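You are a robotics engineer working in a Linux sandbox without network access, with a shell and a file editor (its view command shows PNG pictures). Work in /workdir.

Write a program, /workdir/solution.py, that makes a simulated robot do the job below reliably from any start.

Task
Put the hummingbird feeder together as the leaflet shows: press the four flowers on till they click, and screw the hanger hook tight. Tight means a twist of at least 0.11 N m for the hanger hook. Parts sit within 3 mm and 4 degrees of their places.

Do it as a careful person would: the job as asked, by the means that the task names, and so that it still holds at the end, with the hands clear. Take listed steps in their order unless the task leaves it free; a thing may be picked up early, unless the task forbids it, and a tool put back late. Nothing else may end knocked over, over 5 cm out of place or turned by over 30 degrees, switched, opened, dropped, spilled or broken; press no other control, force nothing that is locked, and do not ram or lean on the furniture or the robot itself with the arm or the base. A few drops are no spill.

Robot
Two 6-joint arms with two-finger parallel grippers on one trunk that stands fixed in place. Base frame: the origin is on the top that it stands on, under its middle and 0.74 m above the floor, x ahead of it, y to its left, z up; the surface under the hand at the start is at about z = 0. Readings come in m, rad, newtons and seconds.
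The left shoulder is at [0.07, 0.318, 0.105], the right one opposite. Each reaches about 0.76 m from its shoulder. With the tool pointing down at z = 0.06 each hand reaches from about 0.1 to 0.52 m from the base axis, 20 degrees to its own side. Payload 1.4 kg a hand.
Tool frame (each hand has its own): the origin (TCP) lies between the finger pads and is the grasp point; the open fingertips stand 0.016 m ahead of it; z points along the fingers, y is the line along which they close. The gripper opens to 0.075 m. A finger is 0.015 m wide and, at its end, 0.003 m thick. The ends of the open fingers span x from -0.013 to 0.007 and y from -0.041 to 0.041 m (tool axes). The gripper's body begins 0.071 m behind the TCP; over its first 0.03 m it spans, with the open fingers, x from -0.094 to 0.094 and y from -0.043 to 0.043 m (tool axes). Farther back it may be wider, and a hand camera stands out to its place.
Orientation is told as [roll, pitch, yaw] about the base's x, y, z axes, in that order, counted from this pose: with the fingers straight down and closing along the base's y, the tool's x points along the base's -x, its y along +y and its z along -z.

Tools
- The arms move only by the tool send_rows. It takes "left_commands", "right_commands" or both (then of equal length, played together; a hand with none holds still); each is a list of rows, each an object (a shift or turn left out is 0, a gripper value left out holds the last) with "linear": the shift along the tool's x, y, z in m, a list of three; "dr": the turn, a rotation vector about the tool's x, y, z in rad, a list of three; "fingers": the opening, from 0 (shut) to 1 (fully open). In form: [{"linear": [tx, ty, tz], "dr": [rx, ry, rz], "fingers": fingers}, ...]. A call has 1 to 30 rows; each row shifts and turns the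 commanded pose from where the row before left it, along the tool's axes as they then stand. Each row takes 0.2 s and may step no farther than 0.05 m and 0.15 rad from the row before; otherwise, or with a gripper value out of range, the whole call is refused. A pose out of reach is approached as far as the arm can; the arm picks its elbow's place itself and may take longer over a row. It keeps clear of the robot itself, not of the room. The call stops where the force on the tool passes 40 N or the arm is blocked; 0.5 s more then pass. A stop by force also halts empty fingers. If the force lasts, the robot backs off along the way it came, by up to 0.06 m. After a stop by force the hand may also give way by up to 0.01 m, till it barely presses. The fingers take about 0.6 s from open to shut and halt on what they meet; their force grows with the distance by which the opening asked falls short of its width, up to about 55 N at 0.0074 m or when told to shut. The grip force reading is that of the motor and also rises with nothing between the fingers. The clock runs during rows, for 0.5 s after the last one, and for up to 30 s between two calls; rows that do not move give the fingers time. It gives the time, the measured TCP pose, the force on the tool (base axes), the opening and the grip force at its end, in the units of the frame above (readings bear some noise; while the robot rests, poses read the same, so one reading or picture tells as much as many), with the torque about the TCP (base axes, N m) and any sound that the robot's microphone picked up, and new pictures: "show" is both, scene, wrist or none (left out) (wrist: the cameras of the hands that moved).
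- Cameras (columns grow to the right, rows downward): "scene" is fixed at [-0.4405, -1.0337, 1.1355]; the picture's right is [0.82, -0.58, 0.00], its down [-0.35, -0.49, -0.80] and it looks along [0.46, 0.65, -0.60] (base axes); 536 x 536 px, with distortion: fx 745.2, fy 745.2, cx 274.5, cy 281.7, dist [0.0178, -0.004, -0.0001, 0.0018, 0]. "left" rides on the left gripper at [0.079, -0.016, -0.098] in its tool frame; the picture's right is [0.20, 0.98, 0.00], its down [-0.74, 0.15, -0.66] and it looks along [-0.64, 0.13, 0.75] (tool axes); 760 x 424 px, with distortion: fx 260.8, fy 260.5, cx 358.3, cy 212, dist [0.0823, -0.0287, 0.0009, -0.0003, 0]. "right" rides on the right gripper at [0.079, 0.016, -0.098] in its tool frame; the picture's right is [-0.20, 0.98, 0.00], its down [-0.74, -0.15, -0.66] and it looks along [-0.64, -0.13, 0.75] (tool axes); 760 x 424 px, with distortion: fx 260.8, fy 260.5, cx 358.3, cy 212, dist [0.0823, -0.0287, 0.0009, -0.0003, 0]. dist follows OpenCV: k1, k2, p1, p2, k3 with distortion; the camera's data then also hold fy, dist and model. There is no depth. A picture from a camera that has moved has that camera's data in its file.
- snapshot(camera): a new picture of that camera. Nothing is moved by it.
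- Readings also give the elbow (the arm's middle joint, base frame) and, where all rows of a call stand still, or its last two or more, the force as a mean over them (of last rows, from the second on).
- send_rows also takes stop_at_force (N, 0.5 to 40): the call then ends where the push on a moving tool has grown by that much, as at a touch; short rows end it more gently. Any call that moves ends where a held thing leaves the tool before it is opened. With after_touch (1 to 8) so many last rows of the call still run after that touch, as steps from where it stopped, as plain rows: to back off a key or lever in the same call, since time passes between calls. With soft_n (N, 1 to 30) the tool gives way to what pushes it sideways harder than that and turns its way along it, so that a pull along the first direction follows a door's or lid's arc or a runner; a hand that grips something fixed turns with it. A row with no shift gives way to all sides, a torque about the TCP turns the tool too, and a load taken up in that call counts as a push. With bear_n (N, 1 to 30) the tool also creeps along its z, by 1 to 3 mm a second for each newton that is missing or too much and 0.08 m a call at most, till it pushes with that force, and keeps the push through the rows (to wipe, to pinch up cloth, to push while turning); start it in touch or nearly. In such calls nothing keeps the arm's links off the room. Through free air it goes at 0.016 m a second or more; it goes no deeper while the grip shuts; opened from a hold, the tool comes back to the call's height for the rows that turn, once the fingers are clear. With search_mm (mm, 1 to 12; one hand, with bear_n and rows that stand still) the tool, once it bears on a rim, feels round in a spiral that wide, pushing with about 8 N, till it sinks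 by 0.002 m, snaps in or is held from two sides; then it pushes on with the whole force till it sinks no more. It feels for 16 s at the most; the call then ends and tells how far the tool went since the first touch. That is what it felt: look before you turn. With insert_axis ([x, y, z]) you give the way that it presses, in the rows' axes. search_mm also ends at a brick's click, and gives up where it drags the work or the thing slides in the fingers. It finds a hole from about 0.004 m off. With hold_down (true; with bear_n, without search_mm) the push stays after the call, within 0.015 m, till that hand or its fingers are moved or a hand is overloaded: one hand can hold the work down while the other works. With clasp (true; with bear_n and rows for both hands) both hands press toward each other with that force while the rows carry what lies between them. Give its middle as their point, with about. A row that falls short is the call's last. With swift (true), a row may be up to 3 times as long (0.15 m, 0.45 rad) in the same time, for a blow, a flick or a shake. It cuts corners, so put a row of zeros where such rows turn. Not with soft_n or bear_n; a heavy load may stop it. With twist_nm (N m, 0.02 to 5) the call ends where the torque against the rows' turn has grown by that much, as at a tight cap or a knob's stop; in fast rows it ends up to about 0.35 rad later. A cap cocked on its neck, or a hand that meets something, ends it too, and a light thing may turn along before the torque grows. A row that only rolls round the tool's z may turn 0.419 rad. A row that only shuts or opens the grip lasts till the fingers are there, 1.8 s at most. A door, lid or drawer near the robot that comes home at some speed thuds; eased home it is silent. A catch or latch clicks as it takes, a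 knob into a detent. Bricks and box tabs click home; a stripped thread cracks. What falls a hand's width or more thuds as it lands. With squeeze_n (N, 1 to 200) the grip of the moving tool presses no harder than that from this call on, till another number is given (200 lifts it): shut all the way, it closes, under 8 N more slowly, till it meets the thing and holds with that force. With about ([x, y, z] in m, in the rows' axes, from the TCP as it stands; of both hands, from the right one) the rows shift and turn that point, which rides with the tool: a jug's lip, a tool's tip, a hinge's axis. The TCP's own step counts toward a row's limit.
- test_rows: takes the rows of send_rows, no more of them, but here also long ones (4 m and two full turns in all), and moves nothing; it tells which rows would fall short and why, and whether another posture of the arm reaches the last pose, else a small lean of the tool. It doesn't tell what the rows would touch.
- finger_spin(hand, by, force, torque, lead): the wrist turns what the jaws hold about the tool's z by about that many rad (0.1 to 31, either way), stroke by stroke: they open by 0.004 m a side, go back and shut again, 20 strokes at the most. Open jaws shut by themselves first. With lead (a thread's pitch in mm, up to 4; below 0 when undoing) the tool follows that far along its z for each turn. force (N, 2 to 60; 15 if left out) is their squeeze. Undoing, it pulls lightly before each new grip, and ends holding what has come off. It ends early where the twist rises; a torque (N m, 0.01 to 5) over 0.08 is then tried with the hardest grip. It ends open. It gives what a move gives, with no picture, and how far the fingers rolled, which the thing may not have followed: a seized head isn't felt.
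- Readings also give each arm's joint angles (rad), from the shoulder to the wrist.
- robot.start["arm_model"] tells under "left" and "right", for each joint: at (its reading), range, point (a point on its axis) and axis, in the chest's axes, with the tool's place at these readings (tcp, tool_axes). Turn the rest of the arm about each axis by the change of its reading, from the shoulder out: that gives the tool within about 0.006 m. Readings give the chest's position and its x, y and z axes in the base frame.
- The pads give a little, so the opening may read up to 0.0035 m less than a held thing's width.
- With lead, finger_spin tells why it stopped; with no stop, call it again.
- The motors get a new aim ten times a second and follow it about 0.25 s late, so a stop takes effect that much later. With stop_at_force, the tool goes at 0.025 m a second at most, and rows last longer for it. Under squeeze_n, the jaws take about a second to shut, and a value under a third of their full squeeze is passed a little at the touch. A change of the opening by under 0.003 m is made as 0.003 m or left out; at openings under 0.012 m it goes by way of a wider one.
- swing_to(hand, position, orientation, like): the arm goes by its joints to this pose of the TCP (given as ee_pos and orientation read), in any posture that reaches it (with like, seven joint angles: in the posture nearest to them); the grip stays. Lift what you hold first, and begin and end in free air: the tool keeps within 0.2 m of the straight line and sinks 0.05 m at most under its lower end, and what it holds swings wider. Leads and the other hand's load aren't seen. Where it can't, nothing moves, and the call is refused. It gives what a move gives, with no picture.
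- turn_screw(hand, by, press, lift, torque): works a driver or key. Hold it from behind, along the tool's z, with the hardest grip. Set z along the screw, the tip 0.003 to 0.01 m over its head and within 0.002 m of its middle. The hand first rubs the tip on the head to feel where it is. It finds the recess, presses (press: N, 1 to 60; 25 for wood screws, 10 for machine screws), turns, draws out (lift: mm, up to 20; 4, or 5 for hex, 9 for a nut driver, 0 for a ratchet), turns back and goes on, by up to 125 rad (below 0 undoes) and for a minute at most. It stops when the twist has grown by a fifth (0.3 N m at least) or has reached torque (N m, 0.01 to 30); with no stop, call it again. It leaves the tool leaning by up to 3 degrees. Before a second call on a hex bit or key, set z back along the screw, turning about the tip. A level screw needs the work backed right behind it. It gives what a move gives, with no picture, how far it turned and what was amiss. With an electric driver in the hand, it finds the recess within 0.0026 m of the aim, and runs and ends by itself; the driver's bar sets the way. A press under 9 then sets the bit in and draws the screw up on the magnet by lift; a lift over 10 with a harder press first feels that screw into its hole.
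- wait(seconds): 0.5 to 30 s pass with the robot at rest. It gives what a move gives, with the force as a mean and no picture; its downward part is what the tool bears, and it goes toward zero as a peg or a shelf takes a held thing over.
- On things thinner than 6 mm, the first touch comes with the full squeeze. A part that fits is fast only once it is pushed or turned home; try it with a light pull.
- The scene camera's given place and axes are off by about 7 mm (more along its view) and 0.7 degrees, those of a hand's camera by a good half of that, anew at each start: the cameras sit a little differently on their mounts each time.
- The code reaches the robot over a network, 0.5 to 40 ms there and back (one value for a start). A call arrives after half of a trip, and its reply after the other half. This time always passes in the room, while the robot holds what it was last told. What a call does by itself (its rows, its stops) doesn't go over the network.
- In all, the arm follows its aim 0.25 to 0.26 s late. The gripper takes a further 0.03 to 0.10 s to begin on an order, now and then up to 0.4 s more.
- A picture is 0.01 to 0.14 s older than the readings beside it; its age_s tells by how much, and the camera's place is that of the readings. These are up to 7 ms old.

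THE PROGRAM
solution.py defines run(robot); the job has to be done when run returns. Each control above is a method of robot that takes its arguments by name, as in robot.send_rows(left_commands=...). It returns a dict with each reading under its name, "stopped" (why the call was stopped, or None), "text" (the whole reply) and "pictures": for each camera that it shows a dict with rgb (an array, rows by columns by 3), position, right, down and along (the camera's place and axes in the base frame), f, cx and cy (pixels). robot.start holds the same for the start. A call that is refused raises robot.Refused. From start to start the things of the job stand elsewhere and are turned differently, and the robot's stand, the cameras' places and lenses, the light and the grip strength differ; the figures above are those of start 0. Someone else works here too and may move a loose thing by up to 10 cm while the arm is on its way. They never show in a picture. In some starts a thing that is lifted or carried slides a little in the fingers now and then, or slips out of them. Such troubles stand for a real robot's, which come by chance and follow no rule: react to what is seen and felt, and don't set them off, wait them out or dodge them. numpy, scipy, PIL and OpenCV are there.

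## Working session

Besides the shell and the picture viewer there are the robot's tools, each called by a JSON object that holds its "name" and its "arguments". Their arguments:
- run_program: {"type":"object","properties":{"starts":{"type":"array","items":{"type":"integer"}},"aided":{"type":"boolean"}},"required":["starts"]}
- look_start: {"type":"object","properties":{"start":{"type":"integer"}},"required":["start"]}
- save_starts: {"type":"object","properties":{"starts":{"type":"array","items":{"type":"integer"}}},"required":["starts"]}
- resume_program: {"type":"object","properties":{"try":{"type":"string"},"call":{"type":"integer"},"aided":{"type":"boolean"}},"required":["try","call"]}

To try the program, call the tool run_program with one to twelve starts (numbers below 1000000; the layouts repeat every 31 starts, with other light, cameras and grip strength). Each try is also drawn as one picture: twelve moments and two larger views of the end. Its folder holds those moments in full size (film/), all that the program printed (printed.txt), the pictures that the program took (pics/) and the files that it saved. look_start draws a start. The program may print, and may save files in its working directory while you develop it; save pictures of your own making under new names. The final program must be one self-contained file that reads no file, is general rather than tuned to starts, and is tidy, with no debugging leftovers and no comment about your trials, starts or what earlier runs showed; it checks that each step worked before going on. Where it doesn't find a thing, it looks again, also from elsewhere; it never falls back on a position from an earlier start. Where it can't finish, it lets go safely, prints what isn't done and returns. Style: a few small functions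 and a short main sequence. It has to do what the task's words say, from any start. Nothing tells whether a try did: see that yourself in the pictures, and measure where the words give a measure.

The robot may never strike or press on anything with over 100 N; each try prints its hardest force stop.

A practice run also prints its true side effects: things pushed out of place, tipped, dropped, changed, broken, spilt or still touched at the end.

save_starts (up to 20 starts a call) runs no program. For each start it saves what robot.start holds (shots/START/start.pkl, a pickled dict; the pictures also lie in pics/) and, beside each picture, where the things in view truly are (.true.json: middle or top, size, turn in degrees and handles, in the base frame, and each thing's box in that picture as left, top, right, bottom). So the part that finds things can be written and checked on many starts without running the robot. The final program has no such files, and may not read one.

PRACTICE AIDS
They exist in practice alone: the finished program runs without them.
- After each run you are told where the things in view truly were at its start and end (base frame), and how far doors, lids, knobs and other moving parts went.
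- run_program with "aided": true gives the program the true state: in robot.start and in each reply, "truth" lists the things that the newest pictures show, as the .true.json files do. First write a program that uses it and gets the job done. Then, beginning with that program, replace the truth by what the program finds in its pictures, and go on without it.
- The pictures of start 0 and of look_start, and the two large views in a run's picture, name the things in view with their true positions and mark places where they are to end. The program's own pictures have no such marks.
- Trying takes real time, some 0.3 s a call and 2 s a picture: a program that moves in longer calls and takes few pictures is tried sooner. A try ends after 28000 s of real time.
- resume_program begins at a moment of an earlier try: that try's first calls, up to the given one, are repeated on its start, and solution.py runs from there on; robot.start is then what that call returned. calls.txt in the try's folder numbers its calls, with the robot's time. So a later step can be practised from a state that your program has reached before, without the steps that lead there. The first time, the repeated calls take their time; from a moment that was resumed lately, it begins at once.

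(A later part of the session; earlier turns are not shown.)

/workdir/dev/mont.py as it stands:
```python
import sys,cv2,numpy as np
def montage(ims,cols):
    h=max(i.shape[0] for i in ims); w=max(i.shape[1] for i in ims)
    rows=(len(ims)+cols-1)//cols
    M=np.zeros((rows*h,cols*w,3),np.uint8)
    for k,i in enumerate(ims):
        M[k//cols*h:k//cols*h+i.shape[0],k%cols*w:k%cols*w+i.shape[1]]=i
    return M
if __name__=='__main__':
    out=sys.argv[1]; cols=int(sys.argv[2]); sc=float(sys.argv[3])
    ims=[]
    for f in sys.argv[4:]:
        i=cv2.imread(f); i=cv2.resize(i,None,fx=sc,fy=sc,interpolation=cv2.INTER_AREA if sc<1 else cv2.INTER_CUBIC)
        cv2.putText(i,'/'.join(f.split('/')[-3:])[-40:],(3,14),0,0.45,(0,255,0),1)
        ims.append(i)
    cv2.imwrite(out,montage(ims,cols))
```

{"name": "run_program", "arguments": {"starts": [186,187,190,192,193,198,200,201,203,206,214,215], "aided": true}}

```text
start 186: the program ran to its end; ended at 1007 s after 654 calls; force stops 0; side effects: none; picture: runs/041_start186/film.png
truly, at the start (base frame, m): nectar dish middle [0.377, 0.218, 0.048], turned 145.0 degrees; perch ring middle [0.338, 0.47, 0.006], turned -88.0 degrees; feeder cover middle [0.48, -0.08, 0.015], turned 178.0 degrees; ant moat middle [0.181, 0.349, 0.013], turned 2.0 degrees; feeder flower middle [0.213, 0.255, 0.008], turned -163.0 degrees; feeder flower middle [0.177, 0.188, 0.008], turned -66.0 degrees; feeder flower middle [0.193, -0.134, 0.008], turned -8.0 degrees; feeder flower middle [0.368, 0.082, 0.008], turned -72.0 degrees; hanger hook middle [0.359, 0.55, 0.019], turned 76.0 degrees; blue pot middle [0.265, 0.812, 0.037], turned -90.0 degrees; hook block middle [0.395, 0.615, 0.01], turned -90.0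 degrees; purple pot middle [0.352, 0.812, 0.037], turned -90.0 degrees; pink pot middle [0.265, 0.9, 0.037], turned -90.0 degrees; yellow plant label middle [0.441, 0.8, 0.03], turned -90.0 degrees; yellow pot middle [0.352, 0.9, 0.037], turned -90.0 degrees; pink plant label middle [0.439, 0.84, 0.03], turned -90.0 degrees
truly, at the end (base frame, m): nectar dish middle [0.353, 0.211, 0.048], turned 127.0 degrees; perch ring middle [0.353, 0.211, 0.024], turned -154.0 degrees; feeder cover middle [0.353, 0.211, 0.05], turned -154.0 degrees; ant moat middle [0.354, 0.211, 0.077], turned 104.0 degrees; feeder flower middle [0.398, 0.195, 0.054], turned 159.0 degrees; feeder flower middle [0.369, 0.257, 0.054], turned 18.0 degrees; feeder flower middle [0.307, 0.227, 0.054], turned 44.0 degrees; feeder flower middle [0.337, 0.166, 0.054], turned -101.0 degrees; hanger hook middle [0.353, 0.211, 0.149], turned -14.0 degrees; hook block middle [0.395, 0.615, 0.01], turned -90.0 degrees; feeder leaflet middle [0.61, 0.303, 0.133], turned -90.0 degrees
p0@69 p1@160 p2@204 p3@245 p4@282 p5@322 p6@370 p7@408 p8@539 | The feeder is put together.

start 187: the program ran to its end; ended at 913 s after 628 calls; force stops 0; side effects: none; picture: runs/041_start187/film.png
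truly, at the start (base frame, m): nectar dish middle [0.197, -0.005, 0.048], turned -108.0 degrees; perch ring middle [0.371, 0.234, 0.006], turned -89.0 degrees; feeder cover middle [0.465, -0.269, 0.015], turned 109.0 degrees; ant moat middle [0.209, 0.234, 0.013], turned -78.0 degrees; feeder flower middle [0.224, -0.136, 0.008], turned 11.0 degrees; feeder flower middle [0.276, -0.308, 0.008], turned 105.0 degrees; feeder flower middle [0.33, -0.02, 0.008], turned 179.0 degrees; feeder flower middle [0.446, -0.069, 0.008], turned 11.0 degrees; hanger hook middle [0.222, 0.371, 0.011], turned -17.0 degrees; hook block middle [0.395, 0.415, 0.01], turned -90.0 degrees; feeder leaflet middle [0.594, 0.099, 0.133], turned -88.0 degrees; yellow plant label middle [0.441, 0.6, 0.03], turned -90.0 degrees; purple pot middle [0.352, 0.612, 0.037], turned -90.0 degrees; blue pot middle [0.265, 0.612, 0.037], turned -90.0 degrees; pink plant label middle [0.439, 0.64, 0.03], turned -90.0 degrees; label stand middle [0.44, 0.66, 0.011], turned -90.0 degrees
truly, at the end (base frame, m): nectar dish middle [0.193, -0.002, 0.048], turned -153.0 degrees; perch ring middle [0.192, -0.001, 0.024], turned -167.0 degrees; feeder cover middle [0.193, -0.002, 0.049], turned 136.0 degrees; ant moat middle [0.193, -0.002, 0.077], turned 152.0 degrees; feeder flower middle [0.241, -0.001, 0.054], turned -87.0 degrees; feeder flower middle [0.193, 0.046, 0.054], turned -166.0 degrees; feeder flower middle [0.194, -0.049, 0.054], turned 87.0 degrees; feeder flower middle [0.145, -0.002, 0.054], turned -15.0 degrees; hanger hook middle [0.193, -0.002, 0.149], turned -157.0 degrees; hook block middle [0.395, 0.415, 0.01], turned -90.0 degrees; blue pot middle [0.265, 0.612, 0.037], turned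 -90.0 degrees; purple pot middle [0.352, 0.612, 0.037], turned -90.0 degrees
p0@72 p1@148 p2@190 p3@228 p4@267 p5@313 p6@354 p7@397 p8@488 | The feeder is put together.

start 190: the program ran to its end; ended at 961 s after 641 calls; force stops 0; side effects: none; picture: runs/041_start190/film.png
truly, at the start (base frame, m): nectar dish middle [0.303, -0.23, 0.048], turned 95.0 degrees; perch ring middle [0.306, 0.016, 0.006], turned 176.0 degrees; feeder cover middle [0.366, -0.455, 0.015], turned 51.0 degrees; ant moat middle [-0.009, -0.161, 0.013], turned 14.0 degrees; feeder flower middle [0.22, -0.368, 0.008], turned -153.0 degrees; feeder flower middle [0.265, -0.655, 0.008], turned -78.0 degrees; feeder flower middle [0.144, -0.475, 0.008], turned 130.0 degrees; hanger hook middle [0.129, 0.126, 0.009], turned 172.0 degrees; yellow plant label middle [0.391, 0.35, 0.03], turned -90.0 degrees; pink plant label middle [0.389, 0.39, 0.03], turned -90.0 degrees; purple pot middle [0.302, 0.362, 0.037], turned -90.0 degrees; purple plant label middle [0.389, 0.43, 0.03], turned -90.0 degrees; label stand middle [0.39, 0.41, 0.011], turned -90.0 degrees; hook block middle [0.345, 0.165, 0.01], turned -90.0 degrees; blue plant label middle [0.389, 0.47, 0.03], turned -90.0 degrees; yellow pot middle [0.302, 0.45, 0.037], turned -90.0 degrees
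truly, at the end (base frame, m): nectar dish middle [0.262, -0.214, 0.048], turned 41.0 degrees; perch ring middle [0.262, -0.213, 0.024], turned 53.0 degrees; feeder cover middle [0.262, -0.214, 0.05], turned 35.0 degrees; ant moat middle [0.263, -0.214, 0.077], turned -161.0 degrees; feeder flower middle [0.254, -0.261, 0.054], turned 180.0 degrees; feeder flower middle [0.31, -0.222, 0.054], turned 69.0 degrees; feeder flower middle [0.215, -0.206, 0.054], turned -32.0 degrees; feeder flower middle [0.27, -0.167, 0.054], turned -98.0 degrees; hanger hook middle [0.262, -0.214, 0.149], turned 119.0 degrees; blue pot middle [0.215, 0.362, 0.037], turned -90.0 degrees; purple pot middle [0.302, 0.362, 0.037], turned -90.0 degrees; pink pot middle [0.215, 0.45, 0.037], turned -90.0 degrees; yellow pot middle [0.302, 0.45, 0.037], turned -90.0 degrees; yellow plant label middle [0.391, 0.35, 0.03], turned -90.0 degrees; pink plant label middle [0.389, 0.39, 0.03], turned -90.0 degrees; purple plant label middle [0.389, 0.43, 0.03], turned -90.0 degrees
p0@73 p1@111 p2@153 p3@192 p4@230 p5@270 p6@312 p7@379 p8@504 | The feeder is put together.

start 192: the program ran to its end; ended at 941 s after 635 calls; force stops 0; side effects: none; picture: runs/041_start192/film.png
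truly, at the start (base frame, m): nectar dish middle [0.359, 0.12, 0.048], turned 87.0 degrees; perch ring middle [0.328, 0.388, 0.006], turned -7.0 degrees; feeder cover middle [0.403, -0.125, 0.015], turned 90.0 degrees; feeder flower middle [0.196, -0.016, 0.008], turned -102.0 degrees; feeder flower middle [0.188, 0.203, 0.008], turned -127.0 degrees; feeder flower middle [0.282, -0.045, 0.008], turned 137.0 degrees; feeder flower middle [0.189, -0.077, 0.008], turned 75.0 degrees; hanger hook middle [0.388, 0.483, 0.016], turned -27.0 degrees; feeder leaflet middle [0.572, 0.263, 0.133], turned -88.0 degrees; hook block middle [0.398, 0.557, 0.01], turned -113.0 degrees
truly, at the end (base frame, m): nectar dish middle [0.342, 0.127, 0.048], turned 60.0 degrees; perch ring middle [0.342, 0.127, 0.024], turned -104.0 degrees; feeder cover middle [0.342, 0.127, 0.05], turned 108.0 degrees; ant moat middle [0.341, 0.127, 0.077], turned 15.0 degrees; feeder flower middle [0.299, 0.149, 0.054], turned -47.0 degrees; feeder flower middle [0.364, 0.17, 0.054], turned -63.0 degrees; feeder flower middle [0.384, 0.105, 0.054], turned 164.0 degrees; feeder flower middle [0.32, 0.085, 0.054], turned 33.0 degrees; hanger hook middle [0.342, 0.127, 0.149], turned 103.0 degrees; hook block middle [0.4, 0.558, 0.01], turned -112.0 degrees; feeder leaflet middle [0.572, 0.263, 0.133], turned -88.0 degrees
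p0@73 p1@179 p2@225 p3@264 p4@302 p5@341 p6@381 p7@420 p8@511 | The feeder is put together.

start 193: the program ran to its end; ended at 1342 s after 775 calls; force stops 0; side effects: none; picture: runs/041_start193/film.png
truly, at the start (base frame, m): nectar dish middle [0.255, 0.057, 0.048], turned -99.0 degrees; perch ring middle [0.388, 0.263, 0.006], turned -85.0 degrees; feeder cover middle [0.378, -0.264, 0.015], turned 100.0 degrees; ant moat middle [0.062, 0.098, 0.013], turned 92.0 degrees; feeder flower middle [0.458, 0.09, 0.008], turned -45.0 degrees; feeder flower middle [0.405, -0.122, 0.008], turned 19.0 degrees; feeder flower middle [0.395, -0.053, 0.008], turned 138.0 degrees; feeder flower middle [0.107, -0.051, 0.008], turned -104.0 degrees; hanger hook middle [0.469, 0.21, 0.014], turned 48.0 degrees; hook block middle [0.395, 0.415, 0.01], turned -90.0 degrees; feeder leaflet middle [0.609, 0.191, 0.133], turned -90.0 degrees; yellow plant label middle [0.441, 0.6, 0.03], turned -90.0 degrees; purple pot middle [0.352, 0.612, 0.037], turned -90.0 degrees; pink plant label middle [0.439, 0.64, 0.03], turned -90.0 degrees; label stand middle [0.44, 0.66, 0.011], turned -90.0 degrees; purple plant label middle [0.439, 0.68, 0.03], turned -90.0 degrees
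truly, at the end (base frame, m): nectar dish middle [0.248, 0.065, 0.048], turned -103.0 degrees; perch ring middle [0.229, 0.087, 0.04], turned -120.0 degrees; feeder cover middle [0.378, -0.264, 0.015], turned 100.0 degrees; ant moat middle [0.062, 0.098, 0.013], turned 92.0 degrees; feeder flower middle [0.458, 0.09, 0.008], turned -45.0 degrees; feeder flower middle [0.405, -0.122, 0.008], turned 19.0 degrees; feeder flower middle [0.395, -0.053, 0.008], turned 138.0 degrees; feeder flower middle [0.107, -0.051, 0.008], turned -104.0 degrees; hanger hook middle [0.255, 0.07, 0.013], turned 30.0 degrees; hook block middle [0.395, 0.415, 0.01], turned -90.0 degrees; blue pot middle [0.265, 0.612, 0.037], turned -90.0 degrees; purple pot middle [0.352, 0.612, 0.037], turned -90.0 degrees; yellow plant label middle [0.441, 0.6, 0.03], turned -90.0 degrees; pink pot middle [0.265, 0.7, 0.037], turned -90.0 degrees; pink plant label middle [0.439, 0.64, 0.03], turned -90.0 degrees; yellow pot middle [0.352, 0.7, 0.037], turned -90.0 degrees
p0@76 <the perch ring does not sit right.> trouble@155 p0@277 <the perch ring is not where it was.> trouble@324 p0@440 <the perch ring is not where it was.> trouble@486 p0@608 <the perch ring is not where it was.> trouble@629 p0@753 <the perch ring is not where it was.> trouble@772 | Not done: fitting the perch ring, fitting the feeder cover, fitting the feeder flower, fitting the feeder flower, fitting the feeder flower, fitting t

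start 198: the program ran to its end; ended at 1616 s after 996 calls; force stops 0; side effects: none; picture: runs/041_start198/film.png
truly, at the start (base frame, m): nectar dish middle [0.299, 0.154, 0.048], turned -147.0 degrees; perch ring middle [0.37, 0.377, 0.006], turned -136.0 degrees; feeder cover middle [0.14, -0.117, 0.015], turned -110.0 degrees; ant moat middle [0.594, 0.426, 0.013], turned 94.0 degrees; feeder flower middle [0.166, 0.247, 0.008], turned 76.0 degrees; feeder flower middle [0.265, -0.002, 0.008], turned 88.0 degrees; feeder flower middle [0.207, 0.055, 0.008], turned 28.0 degrees; feeder flower middle [0.011, 0.101, 0.008], turned 30.0 degrees; hanger hook middle [0.723, 0.411, 0.012], turned -30.0 degrees; hook block middle [0.659, 0.368, 0.01], turned -129.0 degrees; feeder leaflet middle [0.621, 0.044, 0.133], turned -139.0 degrees; blue pot middle [0.691, 0.599, 0.037], turned -135.0 degrees; purple pot middle [0.752, 0.537, 0.037], turned -135.0 degrees
truly, at the end (base frame, m): nectar dish middle [0.299, 0.154, 0.048], turned -147.0 degrees; perch ring middle [0.299, 0.153, 0.024], turned -169.0 degrees; feeder cover middle [0.299, 0.154, 0.05], turned -32.0 degrees; ant moat middle [0.299, 0.154, 0.077], turned 46.0 degrees; feeder flower middle [0.288, 0.201, 0.054], turned 133.0 degrees; feeder flower middle [0.309, 0.108, 0.054], turned 57.0 degrees; feeder flower middle [0.346, 0.165, 0.054], turned -14.0 degrees; feeder flower middle [0.252, 0.144, 0.054], turned 107.0 degrees; hanger hook middle [0.757, 0.375, 0.009], turned 133.0 degrees; side window handle middle [0.414, -0.405, 0.537], turned to 0.0 degrees (shut 0.0, open 90.0)
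truly, parts that move: side window handle turns from 0 (shut) to 90 (open) degrees: 0 at the start, 0 to 0 on the way, 0 at the end; side window casement turns from 0 (shut) to 80 (open) degrees: 0 at the start, 0 to 0 on the way, -0 at the end
p0@114 p1@153 p2@194 p3@236 p4@275 p5@318 p6@365 p7@431 <the hanger hook is not where it was.> trouble@519 p7@637 <the hanger hook is not to be seen.> trouble@637 p7@757 <the hanger hook is out of reach.> trouble@757 p7@873 <the hanger hook is not to be seen.> trouble@873 p7@996 <the hanger hook is out of reach.> trouble@996 | Not done: fitting the hanger hook, screwing the hook tight

start 200: the program ran to its end; ended at 1083 s after 675 calls; force stops 0; side effects: none; picture: runs/041_start200/film.png
truly, at the start (base frame, m): nectar dish middle [0.381, 0.235, 0.048], turned 32.0 degrees; perch ring middle [0.361, 0.466, 0.006], turned -91.0 degrees; feeder cover middle [0.483, -0.032, 0.015], turned 7.0 degrees; ant moat middle [0.272, 0.676, 0.013], turned -145.0 degrees; feeder flower middle [0.309, 0.081, 0.008], turned -1.0 degrees; feeder flower middle [0.155, -0.161, 0.008], turned 15.0 degrees; feeder flower middle [0.135, 0.17, 0.008], turned -179.0 degrees; feeder flower middle [0.217, 0.265, 0.008], turned 2.0 degrees; hanger hook middle [0.181, 0.588, 0.009], turned 88.0 degrees; feeder leaflet middle [0.613, 0.316, 0.133], turned -89.0 degrees; hook block middle [0.395, 0.615, 0.01], turned -90.0 degrees
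truly, at the end (base frame, m): nectar dish middle [0.373, 0.266, 0.048], turned -17.0 degrees; perch ring middle [0.374, 0.266, 0.024], turned 172.0 degrees; feeder cover middle [0.374, 0.266, 0.05], turned 148.0 degrees; ant moat middle [0.374, 0.266, 0.077], turned 64.0 degrees; feeder flower middle [0.363, 0.313, 0.054], turned -30.0 degrees; feeder flower middle [0.421, 0.277, 0.054], turned 30.0 degrees; feeder flower middle [0.327, 0.256, 0.054], turned 72.0 degrees; feeder flower middle [0.384, 0.219, 0.054], turned -105.0 degrees; hanger hook middle [0.373, 0.266, 0.149], turned -56.0 degrees; hook block middle [0.395, 0.615, 0.01], turned -90.0 degrees; feeder leaflet middle [0.613, 0.316, 0.133], turned -89.0 degrees
truly, parts that move: side window handle turns from 0 (shut) to 90 (open) degrees: 0 at the start, 0 to 0 on the way, 0 at the end
p0@127 p1@164 p2@241 p3@281 p4@321 p5@358 p6@396 p7@434 p8@548 | The feeder is put together.

start 201: the program ran to its end; ended at 909 s after 603 calls; force stops 0; side effects: none; picture: runs/041_start201/film.png
truly, at the start (base frame, m): nectar dish middle [0.359, 0.138, 0.048], turned -175.0 degrees; perch ring middle [0.36, 0.405, 0.006], turned -90.0 degrees; feeder cover middle [0.448, -0.063, 0.015], turned -152.0 degrees; ant moat middle [0.163, 0.474, 0.013], turned -69.0 degrees; feeder flower middle [0.206, 0.399, 0.008], turned 108.0 degrees; feeder flower middle [0.29, -0.117, 0.008], turned 54.0 degrees; feeder flower middle [0.24, 0.066, 0.008], turned -48.0 degrees; feeder flower middle [0.134, -0.031, 0.008], turned 125.0 degrees; hanger hook middle [0.308, 0.427, 0.019], turned 158.0 degrees; feeder leaflet middle [0.592, 0.329, 0.133], turned -86.0 degrees; hook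 block middle [0.395, 0.565, 0.01], turned -90.0 degrees
truly, at the end (base frame, m): nectar dish middle [0.34, 0.153, 0.048], turned 168.0 degrees; perch ring middle [0.34, 0.153, 0.024], turned -162.0 degrees; feeder cover middle [0.34, 0.153, 0.05], turned -174.0 degrees; ant moat middle [0.34, 0.152, 0.077], turned -177.0 degrees; feeder flower middle [0.37, 0.191, 0.054], turned 118.0 degrees; feeder flower middle [0.303, 0.184, 0.054], turned 76.0 degrees; feeder flower middle [0.377, 0.123, 0.054], turned -102.0 degrees; hanger hook middle [0.34, 0.153, 0.149], turned -95.0 degrees; hook block middle [0.395, 0.565, 0.01], turned -90.0 degrees; feeder leaflet middle [0.592, 0.329, 0.133], turned -86.0 degrees
p0@77 p1@138 p2@183 p3@230 p4@267 p5@319 p6@359 p7@395 p8@469 | The feeder is put together.

start 203: the program ran to its end; ended at 1811 s after 1246 calls; force stops 0; side effects: none; picture: runs/041_start203/film.png
truly, at the start (base frame, m): nectar dish middle [0.38, -0.289, 0.048], turned 32.0 degrees; perch ring middle [0.34, -0.058, 0.006], turned -93.0 degrees; feeder cover middle [0.191, -0.664, 0.015], turned -152.0 degrees; feeder flower middle [0.242, -0.238, 0.008], turned 143.0 degrees; feeder flower middle [0.135, -0.261, 0.008], turned 60.0 degrees; feeder flower middle [0.227, -0.488, 0.008], turned -66.0 degrees; feeder flower middle [0.227, -0.388, 0.008], turned 174.0 degrees; hanger hook middle [0.211, -0.12, 0.009], turned -109.0 degrees; yellow plant label middle [0.441, 0.3, 0.03], turned -90.0 degrees; purple pot middle [0.352, 0.312, 0.037], turned -90.0 degrees; pink plant label middle [0.439, 0.34, 0.03], turned -90.0 degrees; purple plant label middle [0.439, 0.38, 0.03], turned -90.0 degrees; label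 stand middle [0.44, 0.36, 0.011], turned -90.0 degrees; yellow pot middle [0.352, 0.4, 0.037], turned -90.0 degrees; blue plant label middle [0.439, 0.42, 0.03], turned -90.0 degrees; blue pot middle [0.265, 0.312, 0.037], turned -90.0 degrees
truly, at the end (base frame, m): nectar dish middle [0.342, -0.365, 0.048], turned -68.0 degrees; perch ring middle [0.342, -0.365, 0.024], turned 110.0 degrees; feeder cover middle [0.342, -0.364, 0.05], turned 170.0 degrees; ant moat middle [0.342, -0.365, 0.077], turned 78.0 degrees; feeder flower middle [0.303, -0.392, 0.054], turned 15.0 degrees; feeder flower middle [0.314, -0.325, 0.054], turned -87.0 degrees; feeder flower middle [0.381, -0.337, 0.054], turned -7.0 degrees; feeder flower middle [0.369, -0.403, 0.054], turned 154.0 degrees; hanger hook middle [0.342, -0.365, 0.149], turned 59.0 degrees; blue pot middle [0.265, 0.312, 0.037], turned -90.0 degrees; pink pot middle [0.265, 0.4, 0.037], turned -90.0 degrees; purple pot middle [0.352, 0.312, 0.037], turned -90.0 degrees; pink plant label middle [0.439, 0.34, 0.03], turned -90.0 degrees; purple plant label middle [0.439, 0.38, 0.03], turned -90.0 degrees; yellow plant label middle [0.441, 0.3, 0.03], turned -90.0 degrees; blue plant label middle [0.439, 0.42, 0.03], turned -90.0 degrees
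p0@71 <the right arm was stopped: stopped in row 11 (right hand): th> trouble@120 p0@200 p1@237 p2@278 p3@325 p4@365 p5@415 p6@501 p7@546 <the right arm was stopped: stopped in row 5 (right hand): the> trouble@594 p7@667 <the hanger hook does not go on.> trouble@959 p7@1043 p8@1086 | The feeder is put together.

start 206: the program ran to its end; ended at 1056 s after 666 calls; force stops 0; side effects: none; picture: runs/041_start206/film.png
truly, at the start (base frame, m): nectar dish middle [0.289, 0.101, 0.048], turned -95.0 degrees; perch ring middle [0.253, 0.305, 0.006], turned -89.0 degrees; feeder cover middle [0.427, -0.152, 0.015], turned -157.0 degrees; ant moat middle [0.22, 0.474, 0.013], turned -45.0 degrees; feeder flower middle [0.267, -0.168, 0.008], turned 113.0 degrees; feeder flower middle [0.062, 0.111, 0.008], turned 108.0 degrees; feeder flower middle [0.229, -0.083, 0.008], turned -74.0 degrees; feeder flower middle [0.08, -0.021, 0.008], turned -160.0 degrees; hanger hook middle [0.355, 0.295, 0.014], turned 39.0 degrees; feeder leaflet middle [0.562, 0.216, 0.133], turned -88.0 degrees; hook block middle [0.345, 0.515, 0.01], turned -90.0 degrees; yellow plant label middle [0.391, 0.7, 0.03], turned -90.0 degrees; purple pot middle [0.302, 0.712, 0.037], turned -90.0 degrees
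truly, at the end (base frame, m): nectar dish middle [0.262, 0.099, 0.048], turned -124.0 degrees; perch ring middle [0.261, 0.1, 0.024], turned 137.0 degrees; feeder cover middle [0.261, 0.1, 0.05], turned -165.0 degrees; ant moat middle [0.262, 0.099, 0.077], turned 161.0 degrees; feeder flower middle [0.219, 0.123, 0.054], turned -149.0 degrees; feeder flower middle [0.285, 0.142, 0.054], turned 152.0 degrees; feeder flower middle [0.303, 0.076, 0.054], turned -54.0 degrees; feeder flower middle [0.238, 0.058, 0.054], turned 117.0 degrees; hanger hook middle [0.262, 0.099, 0.149], turned -123.0 degrees; hook block middle [0.345, 0.515, 0.01], turned -90.0 degrees; feeder leaflet middle [0.562, 0.216, 0.133], turned -88.0 degrees; blue pot middle [0.215, 0.712, 0.037], turned -90.0 degrees; purple pot middle [0.302, 0.712, 0.037], turned -90.0 degrees
p0@74 p1@140 p2@190 p3@231 p4@270 p5@344 p6@387 p7@427 p8@531 | The feeder is put together.

start 214: the program ran to its end; ended at 1078 s after 713 calls; force stops 0; side effects: none; picture: runs/041_start214/film.png
truly, at the start (base frame, m): nectar dish middle [0.385, -0.332, 0.048], turned 74.0 degrees; perch ring middle [0.326, -0.043, 0.006], turned -98.0 degrees; feeder cover middle [0.119, -0.499, 0.015], turned -24.0 degrees; ant moat middle [0.281, 0.229, 0.013], turned 95.0 degrees; feeder flower middle [0.335, -0.488, 0.008], turned -132.0 degrees; feeder flower middle [0.134, -0.238, 0.008], turned -83.0 degrees; feeder flower middle [0.164, -0.647, 0.008], turned 98.0 degrees; feeder flower middle [0.262, -0.364, 0.008], turned 89.0 degrees; hanger hook middle [0.218, 0.086, 0.009], turned 56.0 degrees; yellow plant label middle [0.441, 0.3, 0.03], turned -90.0 degrees; purple pot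 middle [0.352, 0.312, 0.037], turned -90.0 degrees; pink plant label middle [0.439, 0.34, 0.03], turned -90.0 degrees; purple plant label middle [0.439, 0.38, 0.03], turned -90.0 degrees; label stand middle [0.44, 0.36, 0.011], turned -90.0 degrees; yellow pot middle [0.352, 0.4, 0.037], turned -90.0 degrees; blue plant label middle [0.439, 0.42, 0.03], turned -90.0 degrees
truly, at the end (base frame, m): nectar dish middle [0.333, -0.276, 0.048], turned 47.0 degrees; perch ring middle [0.333, -0.277, 0.024], turned 177.0 degrees; feeder cover middle [0.333, -0.276, 0.05], turned 32.0 degrees; ant moat middle [0.334, -0.276, 0.077], turned -13.0 degrees; feeder flower middle [0.379, -0.288, 0.054], turned -112.0 degrees; feeder flower middle [0.322, -0.323, 0.054], turned 139.0 degrees; feeder flower middle [0.286, -0.265, 0.054], turned 179.0 degrees; feeder flower middle [0.344, -0.23, 0.054], turned 118.0 degrees; hanger hook middle [0.333, -0.276, 0.149], turned -58.0 degrees; blue pot middle [0.265, 0.312, 0.037], turned -90.0 degrees; pink pot middle [0.265, 0.4, 0.037], turned -90.0 degrees; purple pot middle [0.352, 0.312, 0.037], turned -90.0 degrees; yellow pot middle [0.352, 0.4, 0.037], turned -90.0 degrees; pink plant label middle [0.439, 0.34, 0.03], turned -90.0 degrees; purple plant label middle [0.439, 0.38, 0.03], turned -90.0 degrees; yellow plant label middle [0.441, 0.3, 0.03], turned -90.0 degrees
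p0@74 <the right arm was stopped: stopped in row 8 (right hand): the> trouble@97 p0@170 p1@233 p2@273 p3@314 p4@357 p5@400 p6@438 p7@505 p8@582 | The feeder is put together.

start 215: the program ran to its end; ended at 932 s after 610 calls; force stops 0; side effects: none; picture: runs/041_start215/film.png
truly, at the start (base frame, m): nectar dish middle [0.307, -0.22, 0.048], turned 62.0 degrees; perch ring middle [0.308, 0.002, 0.006], turned -87.0 degrees; feeder cover middle [0.411, -0.469, 0.015], turned 3.0 degrees; ant moat middle [0.065, -0.089, 0.013], turned -171.0 degrees; feeder flower middle [0.148, -0.248, 0.008], turned -89.0 degrees; feeder flower middle [0.174, -0.451, 0.008], turned 106.0 degrees; feeder flower middle [0.103, -0.536, 0.008], turned 165.0 degrees; feeder flower middle [0.294, -0.484, 0.008], turned 34.0 degrees; hanger hook middle [0.367, 0.19, 0.011], turned -42.0 degrees; yellow plant label middle [0.391, 0.35, 0.03], turned -90.0 degrees; pink plant label middle [0.389, 0.39, 0.03], turned -90.0 degrees; purple pot middle [0.302, 0.362, 0.037], turned -90.0 degrees; hook block middle [0.416, 0.186, 0.01], turned -102.0 degrees; purple plant label middle [0.389, 0.43, 0.03], turned -90.0 degrees; label stand middle [0.39, 0.41, 0.011], turned -90.0 degrees; blue plant label middle [0.389, 0.47, 0.03], turned -90.0 degrees
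truly, at the end (base frame, m): nectar dish middle [0.26, -0.191, 0.048], turned -11.0 degrees; perch ring middle [0.26, -0.19, 0.024], turned -153.0 degrees; feeder cover middle [0.26, -0.19, 0.05], turned -35.0 degrees; ant moat middle [0.26, -0.191, 0.077], turned -37.0 degrees; feeder flower middle [0.307, -0.181, 0.054], turned -63.0 degrees; feeder flower middle [0.251, -0.143, 0.054], turned 108.0 degrees; feeder flower middle [0.212, -0.199, 0.054], turned 75.0 degrees; feeder flower middle [0.268, -0.237, 0.054], turned 36.0 degrees; hanger hook middle [0.26, -0.191, 0.149], turned 91.0 degrees; blue pot middle [0.215, 0.362, 0.037], turned -90.0 degrees; purple pot middle [0.302, 0.362, 0.037], turned -90.0 degrees; pink pot middle [0.215, 0.45, 0.037], turned -90.0 degrees; yellow pot middle [0.302, 0.45, 0.037], turned -90.0 degrees; pink plant label middle [0.389, 0.39, 0.03], turned -90.0 degrees; purple plant label middle [0.389, 0.43, 0.03], turned -90.0 degrees; blue plant label middle [0.389, 0.47, 0.03], turned -90.0 degrees
p0@71 p1@108 p2@148 p3@204 p4@245 p5@284 p6@324 p7@368 p8@448 | The feeder is put together.
```

```bash
cd /workdir && head -70 runs/041_start193/log.txt | cut -c1-220; ls runs/041_start193 | head -60
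```

```text
    nectar dish [4.89]
    perch ring [2.61]
    feeder cover [6.92]
found [('dish', 4.9), ('ring', 2.6), ('over', 6.9)]
    hanger hook [1.14, 0.05]
    feeder flower [5.79, 3.33, 3.2, 2.89, 0.58, 0.45, 0.15]
    ant moat [5.68, 0.16]
found [('dish', 4.9), ('ring', 2.6), ('over', 6.9), ('hook', 1.1), ('ower', 5.8), ('ower', 2.9), ('ower', 3.2), ('ower', 3.3), ('moat', 5.7)]
 dish [-9. -2.];  ring [-4. -4.]; cover [-15.  -5.];  hook [-5. -6.]; lower [-13.   2.]; lower [-8. -2.]; lower [-14.  -5.]; lower [-12.  -5.];  moat [-8.  1.]; 
== checkpoint p0 call 76 t 112 cpu 25 real 240
 awkward 0.0
 take perch ring left cost 0.23 pitch 0 [ 0.41  0.17  2.09  0.89  1.53 -0.62] 0.021
   vantage [0. 0. 0.] [-0.82 -0.8  -0.79]
   spot perch ring 0.84 0.84 [-2.9 -0.2  2.7]
  [87 148s] down 27 e[ 2.2 -2.2  3.7] 1.0d f[0 0 4] w20.8 
  [88 149s] down 14 e[ 0.5 -0.5  2.3] 0.9d f[-1  0  4] w20.8 
  [89 151s] down 0 e[0.6 0.7 1.3] 0.7d f[0 0 3] w20.8 
  [90 152s] shut e[0.5 1.  1.1] 0.7d f[-2 -1  4] w4.3 | true z 0 tilt 0
   held 0.9 [ 0.9  0.5 -0.7  0.3 -8.9 -0.1]
   vantage [-0.04 -0.    0.  ] [-0.66 -0.63 -0.61]
   held 0.83 [  0.2   0.1  -0.7 -11.1   2.9  -1.9]
   spot nectar dish 0.73 0.73 [ 0.2 -0.9  3.2]
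   held 0.84 [ 0.3  0.1 -0.9 -9.3  0.1 -2.8]
   spot nectar dish 0.73 0.73 [-0.9 -0.3  0.4]
  [104 169s] down 29 e[ 5.8 -6.9  2.9] 3.0d f[-1  0  5] w4.3 | true z 49 tilt 4 off [ 8 -9] dish [0.255, 0.057] t0
  [105 171s] down 21 e[ 6.4 -9.   3. ] 3.8d f[ 2 -2  4] w4.3 | true z 40 tilt 6 off [  9 -11] dish [0.255, 0.057] t0
  [106 172s] down 12 e[ 6.2 -6.7  8.2] 4.0d f[ 3 -7 12] w4.3 | true z 37 tilt 7 off [10 -9] dish [0.254, 0.057] t0
   held 0.84 [  0.2   0.   -0.9 -10.1   1.4  -2.1]
   spot nectar dish 0.71 0.71 [-1.4  2.4 -0. ]
  [111 178s] down 26 e[  8.6 -10.7   2.4] 3.4d f[ 1 -3  3] w4.3 | true z 44 tilt 5 off [ 7 -8] dish [0.254, 0.057] t0
  [112 179s] down 16 e[ 6.9 -9.9  5.5] 5.0d f[ 4 -4  6] w4.3 | true z 35 tilt 8 off [ 6 -6] dish [0.254, 0.057] t0
   held 0.87 [ 0.2  0.1 -0.8 -9.4 -4.  -2.9]
   spot nectar dish 0.75 0.75 [-0.8  0.3 -0.1]
  [118 186s] down 30 e[ 5.  -5.1  4.6] 2.6d f[-1 -1  5] w4.3 | true z 52 tilt 4 off [1 0] dish [0.254, 0.057] t0
  [119 187s] down 22 e[  8.  -11.6   4. ] 4.2d f[ 0 -1  5] w4.3 | true z 40 tilt 7 off [ 4 -6] dish [0.254, 0.057] t0
  [120 189s] down 13 e[ 6.8 -9.1  8.9] 4.9d f[ 4 -5  8] w4.6 | true z 37 tilt 8 off [ 4 -5] dish [0.253, 0.058] t0
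   held 0.85 [  0.5   0.2  -2.2 -24.7  -3.8  -6.4]
   spot nectar dish 0.75 0.75 [-1.   0.7  0.6]
  [128 198s] down 29 e[ 5.6 -3.1  4.7] 2.4d f[-2 -1  4] w4.6 | true z 51 tilt 4 off [2 5] dish [0.253, 0.058] t0
  [129 199s] down 21 e[  8.3 -11.9   3.7] 4.3d f[ 1 -1  5] w4.6 | true z 40 tilt 7 off [ 5 -4] dish [0.253, 0.058] t0
  [130 201s] down 13 e[-8.   8.6  2.2] 0.8d f[-1  1  4] w5.4 | true z 28 tilt 9 off [-15  21] dish [0.255, 0.057] t0
  [131 202s] down 4 e[-7.7  7.   5.2] 0.9d f[-3  0  8] w5.4 | true z 23 tilt 11 off [-15  22] dish [0.255, 0.057] t0
  [132 204s] down -4 e[-2.2  2.   6.1] 0.4d f[-3  1  7] w5.4 | true z 9 tilt 13 off [-21  20] dish [0.266, 0.054] t0
   placed perch ring 0.08 [-1.5 -0.2 -0.3] tilt [-0.3  0.6]
   vantage [0. 0. 0.] [-0.88 -0.75 -0.71]
   placed perch ring 0.09 [-1.7 -0.3  0.1] tilt [-0.1  0.7]
   placed perch ring 0.09 [-2.3  0.4  0.1] tilt [1.  0.3]
   placed perch ring 0.08 [ 0.8 -1.6  3. ] tilt [ 0.5 -0.6]
Trouble: the perch ring does not sit right.
== checkpoint trouble call 155 t 222 cpu 30 real 468
    nectar dish [2.41]
    perch ring [0.25]
    feeder cover [8.24, 0.08]
found [('dish', 2.4), ('ring', 0.2), ('over', 8.2)]
    hanger hook [0.05]
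    feeder flower [5.79, 3.87, 3.46, 2.88, 0.41, 0.1, 0.21]
    ant moat [5.81]
found [('dish', 2.4), ('ring', 0.2), ('over', 8.2), ('ower', 5.8), ('ower', 3.9), ('ower', 3.5), ('ower', 2.9), ('moat', 5.8)]
    nectar dish [3.43]
    perch ring [0.71]
    feeder cover [13.13, 0.08]
found [('dish', 3.4), ('ring', 0.7), ('over', 13.1)]
    hanger hook [0.09, 0.05]
    feeder flower [8.66, 8.59, 7.07, 5.46, 0.46, 0.18, 0.07]
    ant moat [8.64, 0.05]
found [('dish', 3.4), ('ring', 0.7), ('over', 13.1), ('ower', 8.7), ('ower', 8.6), ('ower', 7.1), ('ower', 5.5), ('moat', 8.6)]
 dish [-9. -1.];  ring [-6. -5.]; cover [-15.  -3.]; lower [-10.   0.]; lower [-13.  -4.]; lower [-10.  -2.]; lower [-15.  -4.];  moat [-10.   1.]; 
== checkpoint p0 call 277 t 432 cpu 99 real 829
 awkward 5.6
 take nectar dish left cost 0.55 pitch 10 [ 0.86  0.18  1.77  1.01  1.49 -0.11] 0.04
calls.txt
ck_p0.pkl
ck_p0_277.pkl
ck_p0_440.pkl
ck_p0_608.pkl
ck_p0_753.pkl
ck_trouble_155.pkl
ck_trouble_324.pkl
ck_trouble_486.pkl
ck_trouble_629.pkl
ck_trouble_772.pkl
core.txt
film
film.png
fit001_spot84.jpg
fit002_held90.jpg
fit003_held83.jpg
fit004_spot73.jpg
fit005_held84.jpg
fit006_spot73.jpg
fit007_held84.jpg
fit008_spot71.jpg
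fit009_held87.jpg
fit010_spot75.jpg
fit011_held85.jpg
fit012_spot75.jpg
fit013_placed.jpg
fit014_placed.jpg
fit015_placed.jpg
fit016_placed.jpg
fit017_spot59.jpg
fit018_held71.jpg
fit019_held74.jpg
fit020_spot0.jpg
fit021_spot0.jpg
fit022_spot0.jpg
fit023_spot72.jpg
fit024_held69.jpg
fit025_held70.jpg
fit026_spot0.jpg
fit027_spot0.jpg
fit028_spot0.jpg
fit029_spot0.jpg
fit030_spot0.jpg
fit031_spot0.jpg
fit032_spot0.jpg
fit033_spot0.jpg
fit034_spot0.jpg
log.pkl
log.txt
pics
printed.txt
solution.py
```

View /workdir/runs/041_start193/film.png

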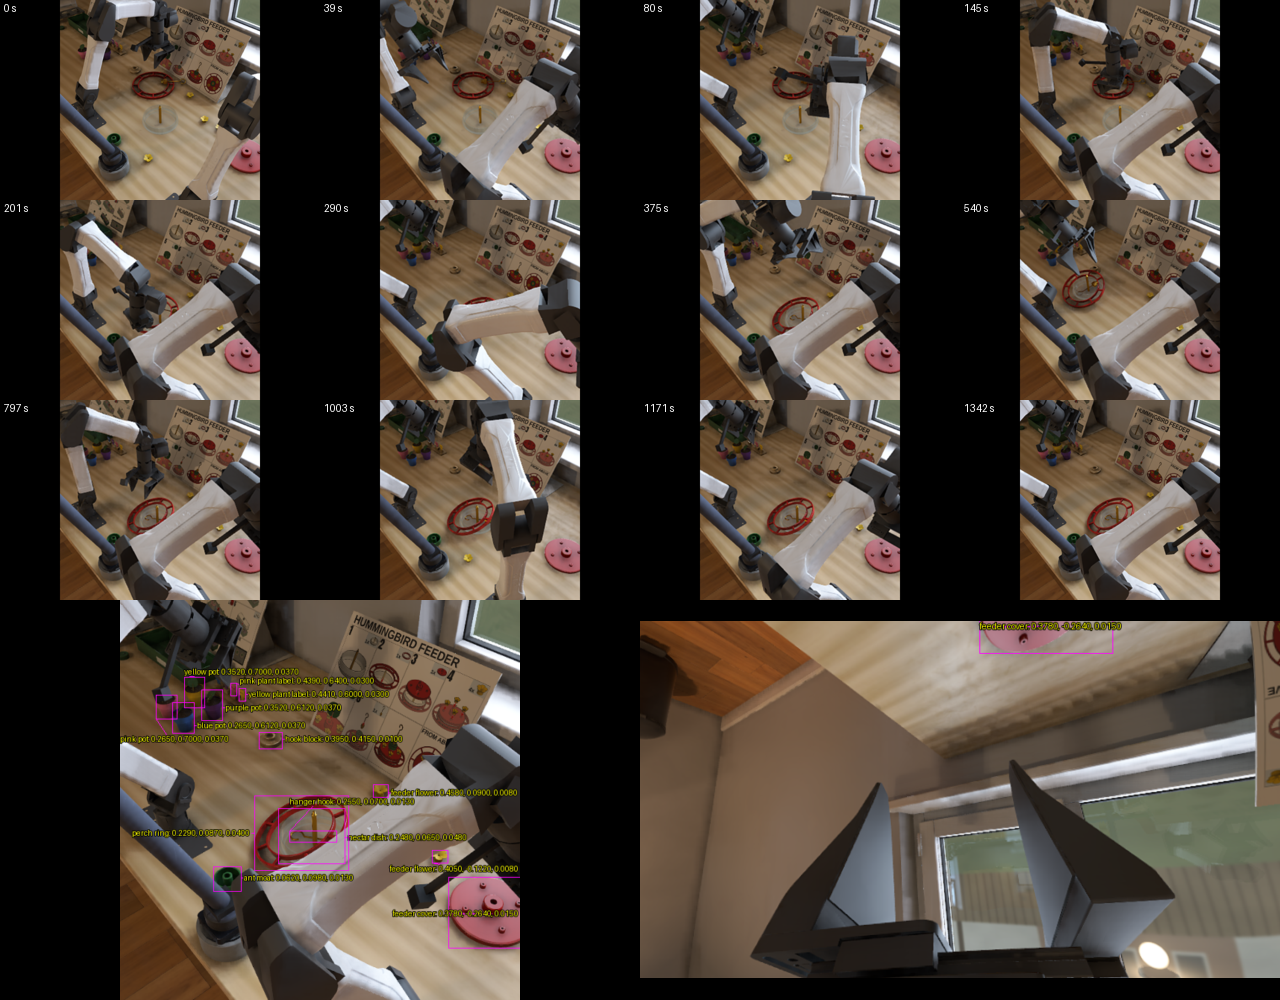

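```bash
cd /workdir && d=runs/041_start193; ls $d/pics | head -60 | tr '\n' ' '; python dev/mont.py /tmp/m.png 3 1 $d/fit001*.jpg $d/fit002*.jpg $d/fit003*.jpg $d/fit005*.jpg $d/fit009*.jpg $d/fit011*.jpg; cat dev/pl.py | head -30
```

```text
000_left.json 000_left.png 000_right.json 000_right.png 000_scene.json 000_scene.png 010_left.json 010_left.png 015_left.json 015_left.png 021_left.json 021_left.png 024_left.json 024_left.png 028_left.json 028_left.png 035_left.json 035_left.png 039_left.json 039_left.png 044_left.json 044_left.png 049_left.json 049_left.png 056_right.json 056_right.png 061_right.json 061_right.png 064_right.json 064_right.png 068_right.json 068_right.png 071_right.json 071_right.png 076_right.json 076_right.png 082_right.json 082_right.png 086_right.json 086_right.png 090_right.json 090_right.png 103_left.json 103_left.png 112_left.json 112_left.png 119_left.json 119_left.png 123_left.json 123_left.png 131_left.json 131_left.png 139_left.json 139_left.png 150_left.json 150_left.png 161_left.json 161_left.png 168_left.json 168_left.png """offline plans for the hook at first checkpoints"""
import sys,glob,time,os;sys.path.insert(0,'/workdir/dev')
import rec
C=rec.build();from core import *
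def ck(run,name='ck_p0.pkl'):
    R=rec.Rec(rec.Replay(run));B,=rec.restore(R,run+'/'+name)
    B.missed=[]
    for a in B.arms: a.clicks=0;a.barred=[]
    return B
def show(p,h):
    if not p.arm: return 'none'
    along=apply(inv(h.pose),apply(p.grasp,PADS))[2]
    return f"{p.arm.hand[0]} c{p.cost:.2f} p{np.degrees(p.pitch):.0f} g{p.grip.gape*1e3:.0f} s{along*1e3:.0f} z{apply(p.grasp,PADS)[2]*1e3:.0f} skew{np.degrees(wrap(bearing(p.grasp[:,1])+rad(90)-bearing(h.pose[:,2]),np.pi)):.0f} el{p.arm.reach(p.grasp)[2]:.2f}"
def one(run):
    B=ck(run);H=[p for p in B.parts if p.shape is HOOK]
    if not H: return run+' no hook'
    h=H[0];t=time.process_time();a=B.plan_shift(h);t1=time.process_time();b=B.plan_shift(h,True);t2=time.process_time()
    return f"{os.path.basename(run)} r{min(norm(centre(h)[:2]-a.base[:2]) for a in B.arms):.2f} shift {show(a,h)} ({t1-t:.1f}s) | stand {show(b,h)} ({t2-t1:.1f}s)"
if __name__=='__main__':
    import multiprocessing as mp
    with mp.Pool(2) as P:
        for l in P.imap(one,[r for a in sys.argv[1:] for r in sorted(glob.glob(f'/workdir/runs/{a}')) if os.path.exists(r+'/ck_p0.pkl')]): print(l,flush=True)
```

View /tmp/m.png

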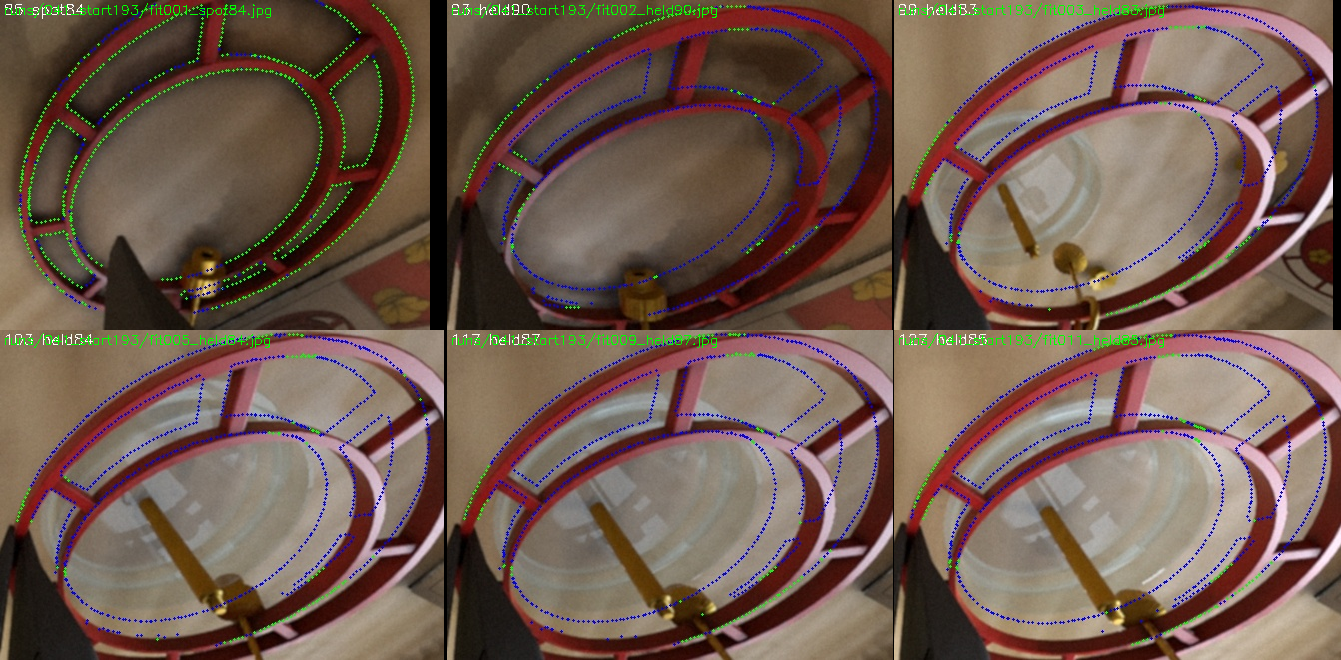

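```bash
cd /workdir && awk '/checkpoint p7 call 431/{f=1} f' runs/041_start198/log.txt | cut -c1-200 | head -120; head -20 runs/041_start198/log.txt | cut -c1-200
```

```text
== checkpoint p7 call 431 t 639 cpu 91 real 1167
 awkward 0.0
 take hanger hook left cost 23.06 pitch 50 [-0.16  1.02  0.9   0.29  1.64  0.11] 0.055
   vantage [-0.04 -0.    0.  ] [-0.9  -0.85 -0.84]
   spot hanger hook 0.75 0.75 [ 3.   0.2 -7.6]
  [442 658s] down 16 e[ 2.7 -2.1 12.6] 1.0d f[14  2  2] w54.7 
  [443 659s] down 21 e[ 1.1 -2.  -8.4] 0.3d f[-3 -1  2] w54.7 
  [444 660s] down 13 e[ 2.6 -1.9 10.1] 0.9d f[17  2  1] w54.7 
  [445 662s] down 5 e[-0.6 -1.7 -6.2] 0.7d f[-3 -2  2] w54.7 
  [446 663s] down -3 e[2.  2.4 8.3] 0.8d f[17  2  0] w54.7 
  [447 664s] shut e[2.5 3.9 9.5] 1.3d f[ 6  0 -1] w0.0 | true z -11 tilt 93
 take hanger hook left cost 20.84 pitch 50 [-0.16  1.05  0.86  0.31  1.65  0.12] 0.055
   vantage [-0.04  0.    0.  ] [-0.89 -0.83 -0.83]
   spot hanger hook 0.71 0.71 [-3.4  4.7 -1.2]
  [461 681s] down 16 e[ 3.4 -2.4  8.9] 0.8d f[17  3 -1] w54.9 
  [462 682s] down 15 e[2.2 0.8 6.5] 0.8d f[15  2  1] w54.9 
  [463 684s] down 6 e[-0.3 -0.  -0.6] 0.4d f[ 2  1 -1] w54.9 
  [464 685s] down -3 e[-1.3  0.3 -1.8] 0.5d f[ 0 -1  3] w54.9 
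  [465 686s] shut e[6.6 1.4 1. ] 2.1d f[ 0 -1  3] w0.0 | true z -11 tilt 97
 take hanger hook left cost 17.79 pitch 50 [-0.17  1.02  0.9   0.29  1.63  0.1 ] 0.055
   vantage [-0.04  0.    0.  ] [-0.9  -0.85 -0.84]
   spot hanger hook 0.21 0.38 [ 12.9 -10.    5. ]
   spot hanger hook 0.65 0.65 [17.3 -8.6  4.5]
 take hanger hook left cost 48.78 pitch 50 [-0.2   1.08  0.8   0.34  1.46 -0.04] 0.055
   vantage [-0.04  0.    0.  ] [-0.87 -0.85 -0.82]
   spot hanger hook 0.79 0.79 [ 6.2 -1.6 -2.6]
  [490 714s] down 15 e[ 4.1 -0.3  7.3] 1.0d f[18  4  0] w54.9 
  [491 715s] down 14 e[4.7 0.2 9.3] 1.3d f[13  3  0] w54.9 
  [492 717s] down 5 e[-0.   0.3  5.8] 0.7d f[13  2 -1] w54.9 
  [493 718s] down -3 e[1.2 0.7 1.2] 0.4d f[2 1 3] w54.9 
  [494 719s] shut e[ 5.4  1.6 -0.9] 1.7d f[-6 -2  2] w0.0 | true z -11 tilt 93
 take hanger hook left cost 29.36 pitch 50 [-0.23  1.11  0.73  0.39  1.34 -0.15] 0.055
   vantage [-0.04  0.    0.  ] [-0.88 -0.85 -0.81]
   spot hanger hook 0.0 0.5 [16.6 -9.6 14.9]
   spot hanger hook 0.0 0.03 [ 0.3 -3.7 10.1]
   spot hanger hook 0.06 0.65 [16.1 -3.  15.4]
Trouble: the hanger hook is not where it was.
== checkpoint trouble call 519 t 746 cpu 109 real 1301
    feeder [2.44]
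found [('eder', 2.4)]
    hanger hook []
found [('eder', 2.4)]
    feeder [4.12]
found [('eder', 4.1)]
    hanger hook [0.19, 0.06]
found [('eder', 4.1)]

== checkpoint p7 call 637 t 948 cpu 143 real 1524
 awkward 0.0
Trouble: the hanger hook is not to be seen.
== checkpoint trouble call 637 t 948 cpu 143 real 1524
    feeder [2.37]
found [('eder', 2.4)]
    hanger hook []
found [('eder', 2.4)]
    feeder [4.13]
found [('eder', 4.1)]
    hanger hook [0.21]
found [('eder', 4.1), ('hook', 0.2)]
 hook [-19.  35.]; 
== checkpoint p7 call 757 t 1170 cpu 177 real 1786
 awkward 0.0
Trouble: the hanger hook is out of reach.
== checkpoint trouble call 757 t 1170 cpu 179 real 1789
    feeder [2.25]
found [('eder', 2.2)]
    hanger hook []
found [('eder', 2.2)]
    feeder [4.0]
found [('eder', 4.0)]
    hanger hook [0.16]
found [('eder', 4.0)]

== checkpoint p7 call 873 t 1391 cpu 214 real 2017
 awkward 0.0
Trouble: the hanger hook is not to be seen.
== checkpoint trouble call 873 t 1391 cpu 215 real 2017
    feeder [2.03]
found [('eder', 2.0)]
    hanger hook []
found [('eder', 2.0)]
    feeder [3.8]
found [('eder', 3.8)]
    hanger hook [0.21]
found [('eder', 3.8), ('hook', 0.2)]
 hook [-19.  35.]; 
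== checkpoint p7 call 996 t 1616 cpu 247 real 2263
 awkward 0.0
Trouble: the hanger hook is out of reach.
== checkpoint trouble call 996 t 1616 cpu 249 real 2266
Not done: fitting the hanger hook, screwing the hook tight
    nectar dish [4.98]
    perch ring [3.31, 0.4]
    feeder cover [7.29, 0.05, 0.05]
found [('dish', 5.0), ('ring', 3.3), ('over', 7.3)]
    hanger hook [0.23]
    feeder flower [7.23, 5.48, 4.88, 1.76, 0.71, 0.21, 0.08]
    ant moat [2.71]
found [('dish', 5.0), ('ring', 3.3), ('over', 7.3), ('hook', 0.2), ('ower', 7.2), ('ower', 5.5), ('ower', 4.9), ('ower', 1.8), ('moat', 2.7)]
    nectar dish [10.97]
    perch ring [6.96]
    feeder cover [11.38, 0.08, 0.07]
found [('dish', 11.0), ('ring', 7.0), ('over', 11.4)]
    hanger hook [0.76]
    feeder flower [11.64, 10.95, 8.41, 3.55, 0.9, 0.27, 0.15]
    ant moat [5.21, 0.7]
found [('dish', 11.0), ('ring', 7.0), ('over', 11.4), ('hook', 0.8), ('ower', 10.9), ('ower', 11.6), ('ower', 8.4), ('ower', 3.5), ('moat', 5.2)]
 dish [-7. 12.];  ring [-18.  16.]; cover [10.  7.];  hook [-23.  34.]; lower [-1. 10.]; lower [-9.  7.]; lower [ 3. 11.]; lower [-0. -1.];  moat [-22.  26.]; 
== checkpoint p0 call 114 t 211 cpu 57 real 471
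 awkward 0.0
 take perch ring left cost 0.19 pitch 0 [ 0.07  0.2   2.04  0.88  1.55 -0.31] 0.021
```

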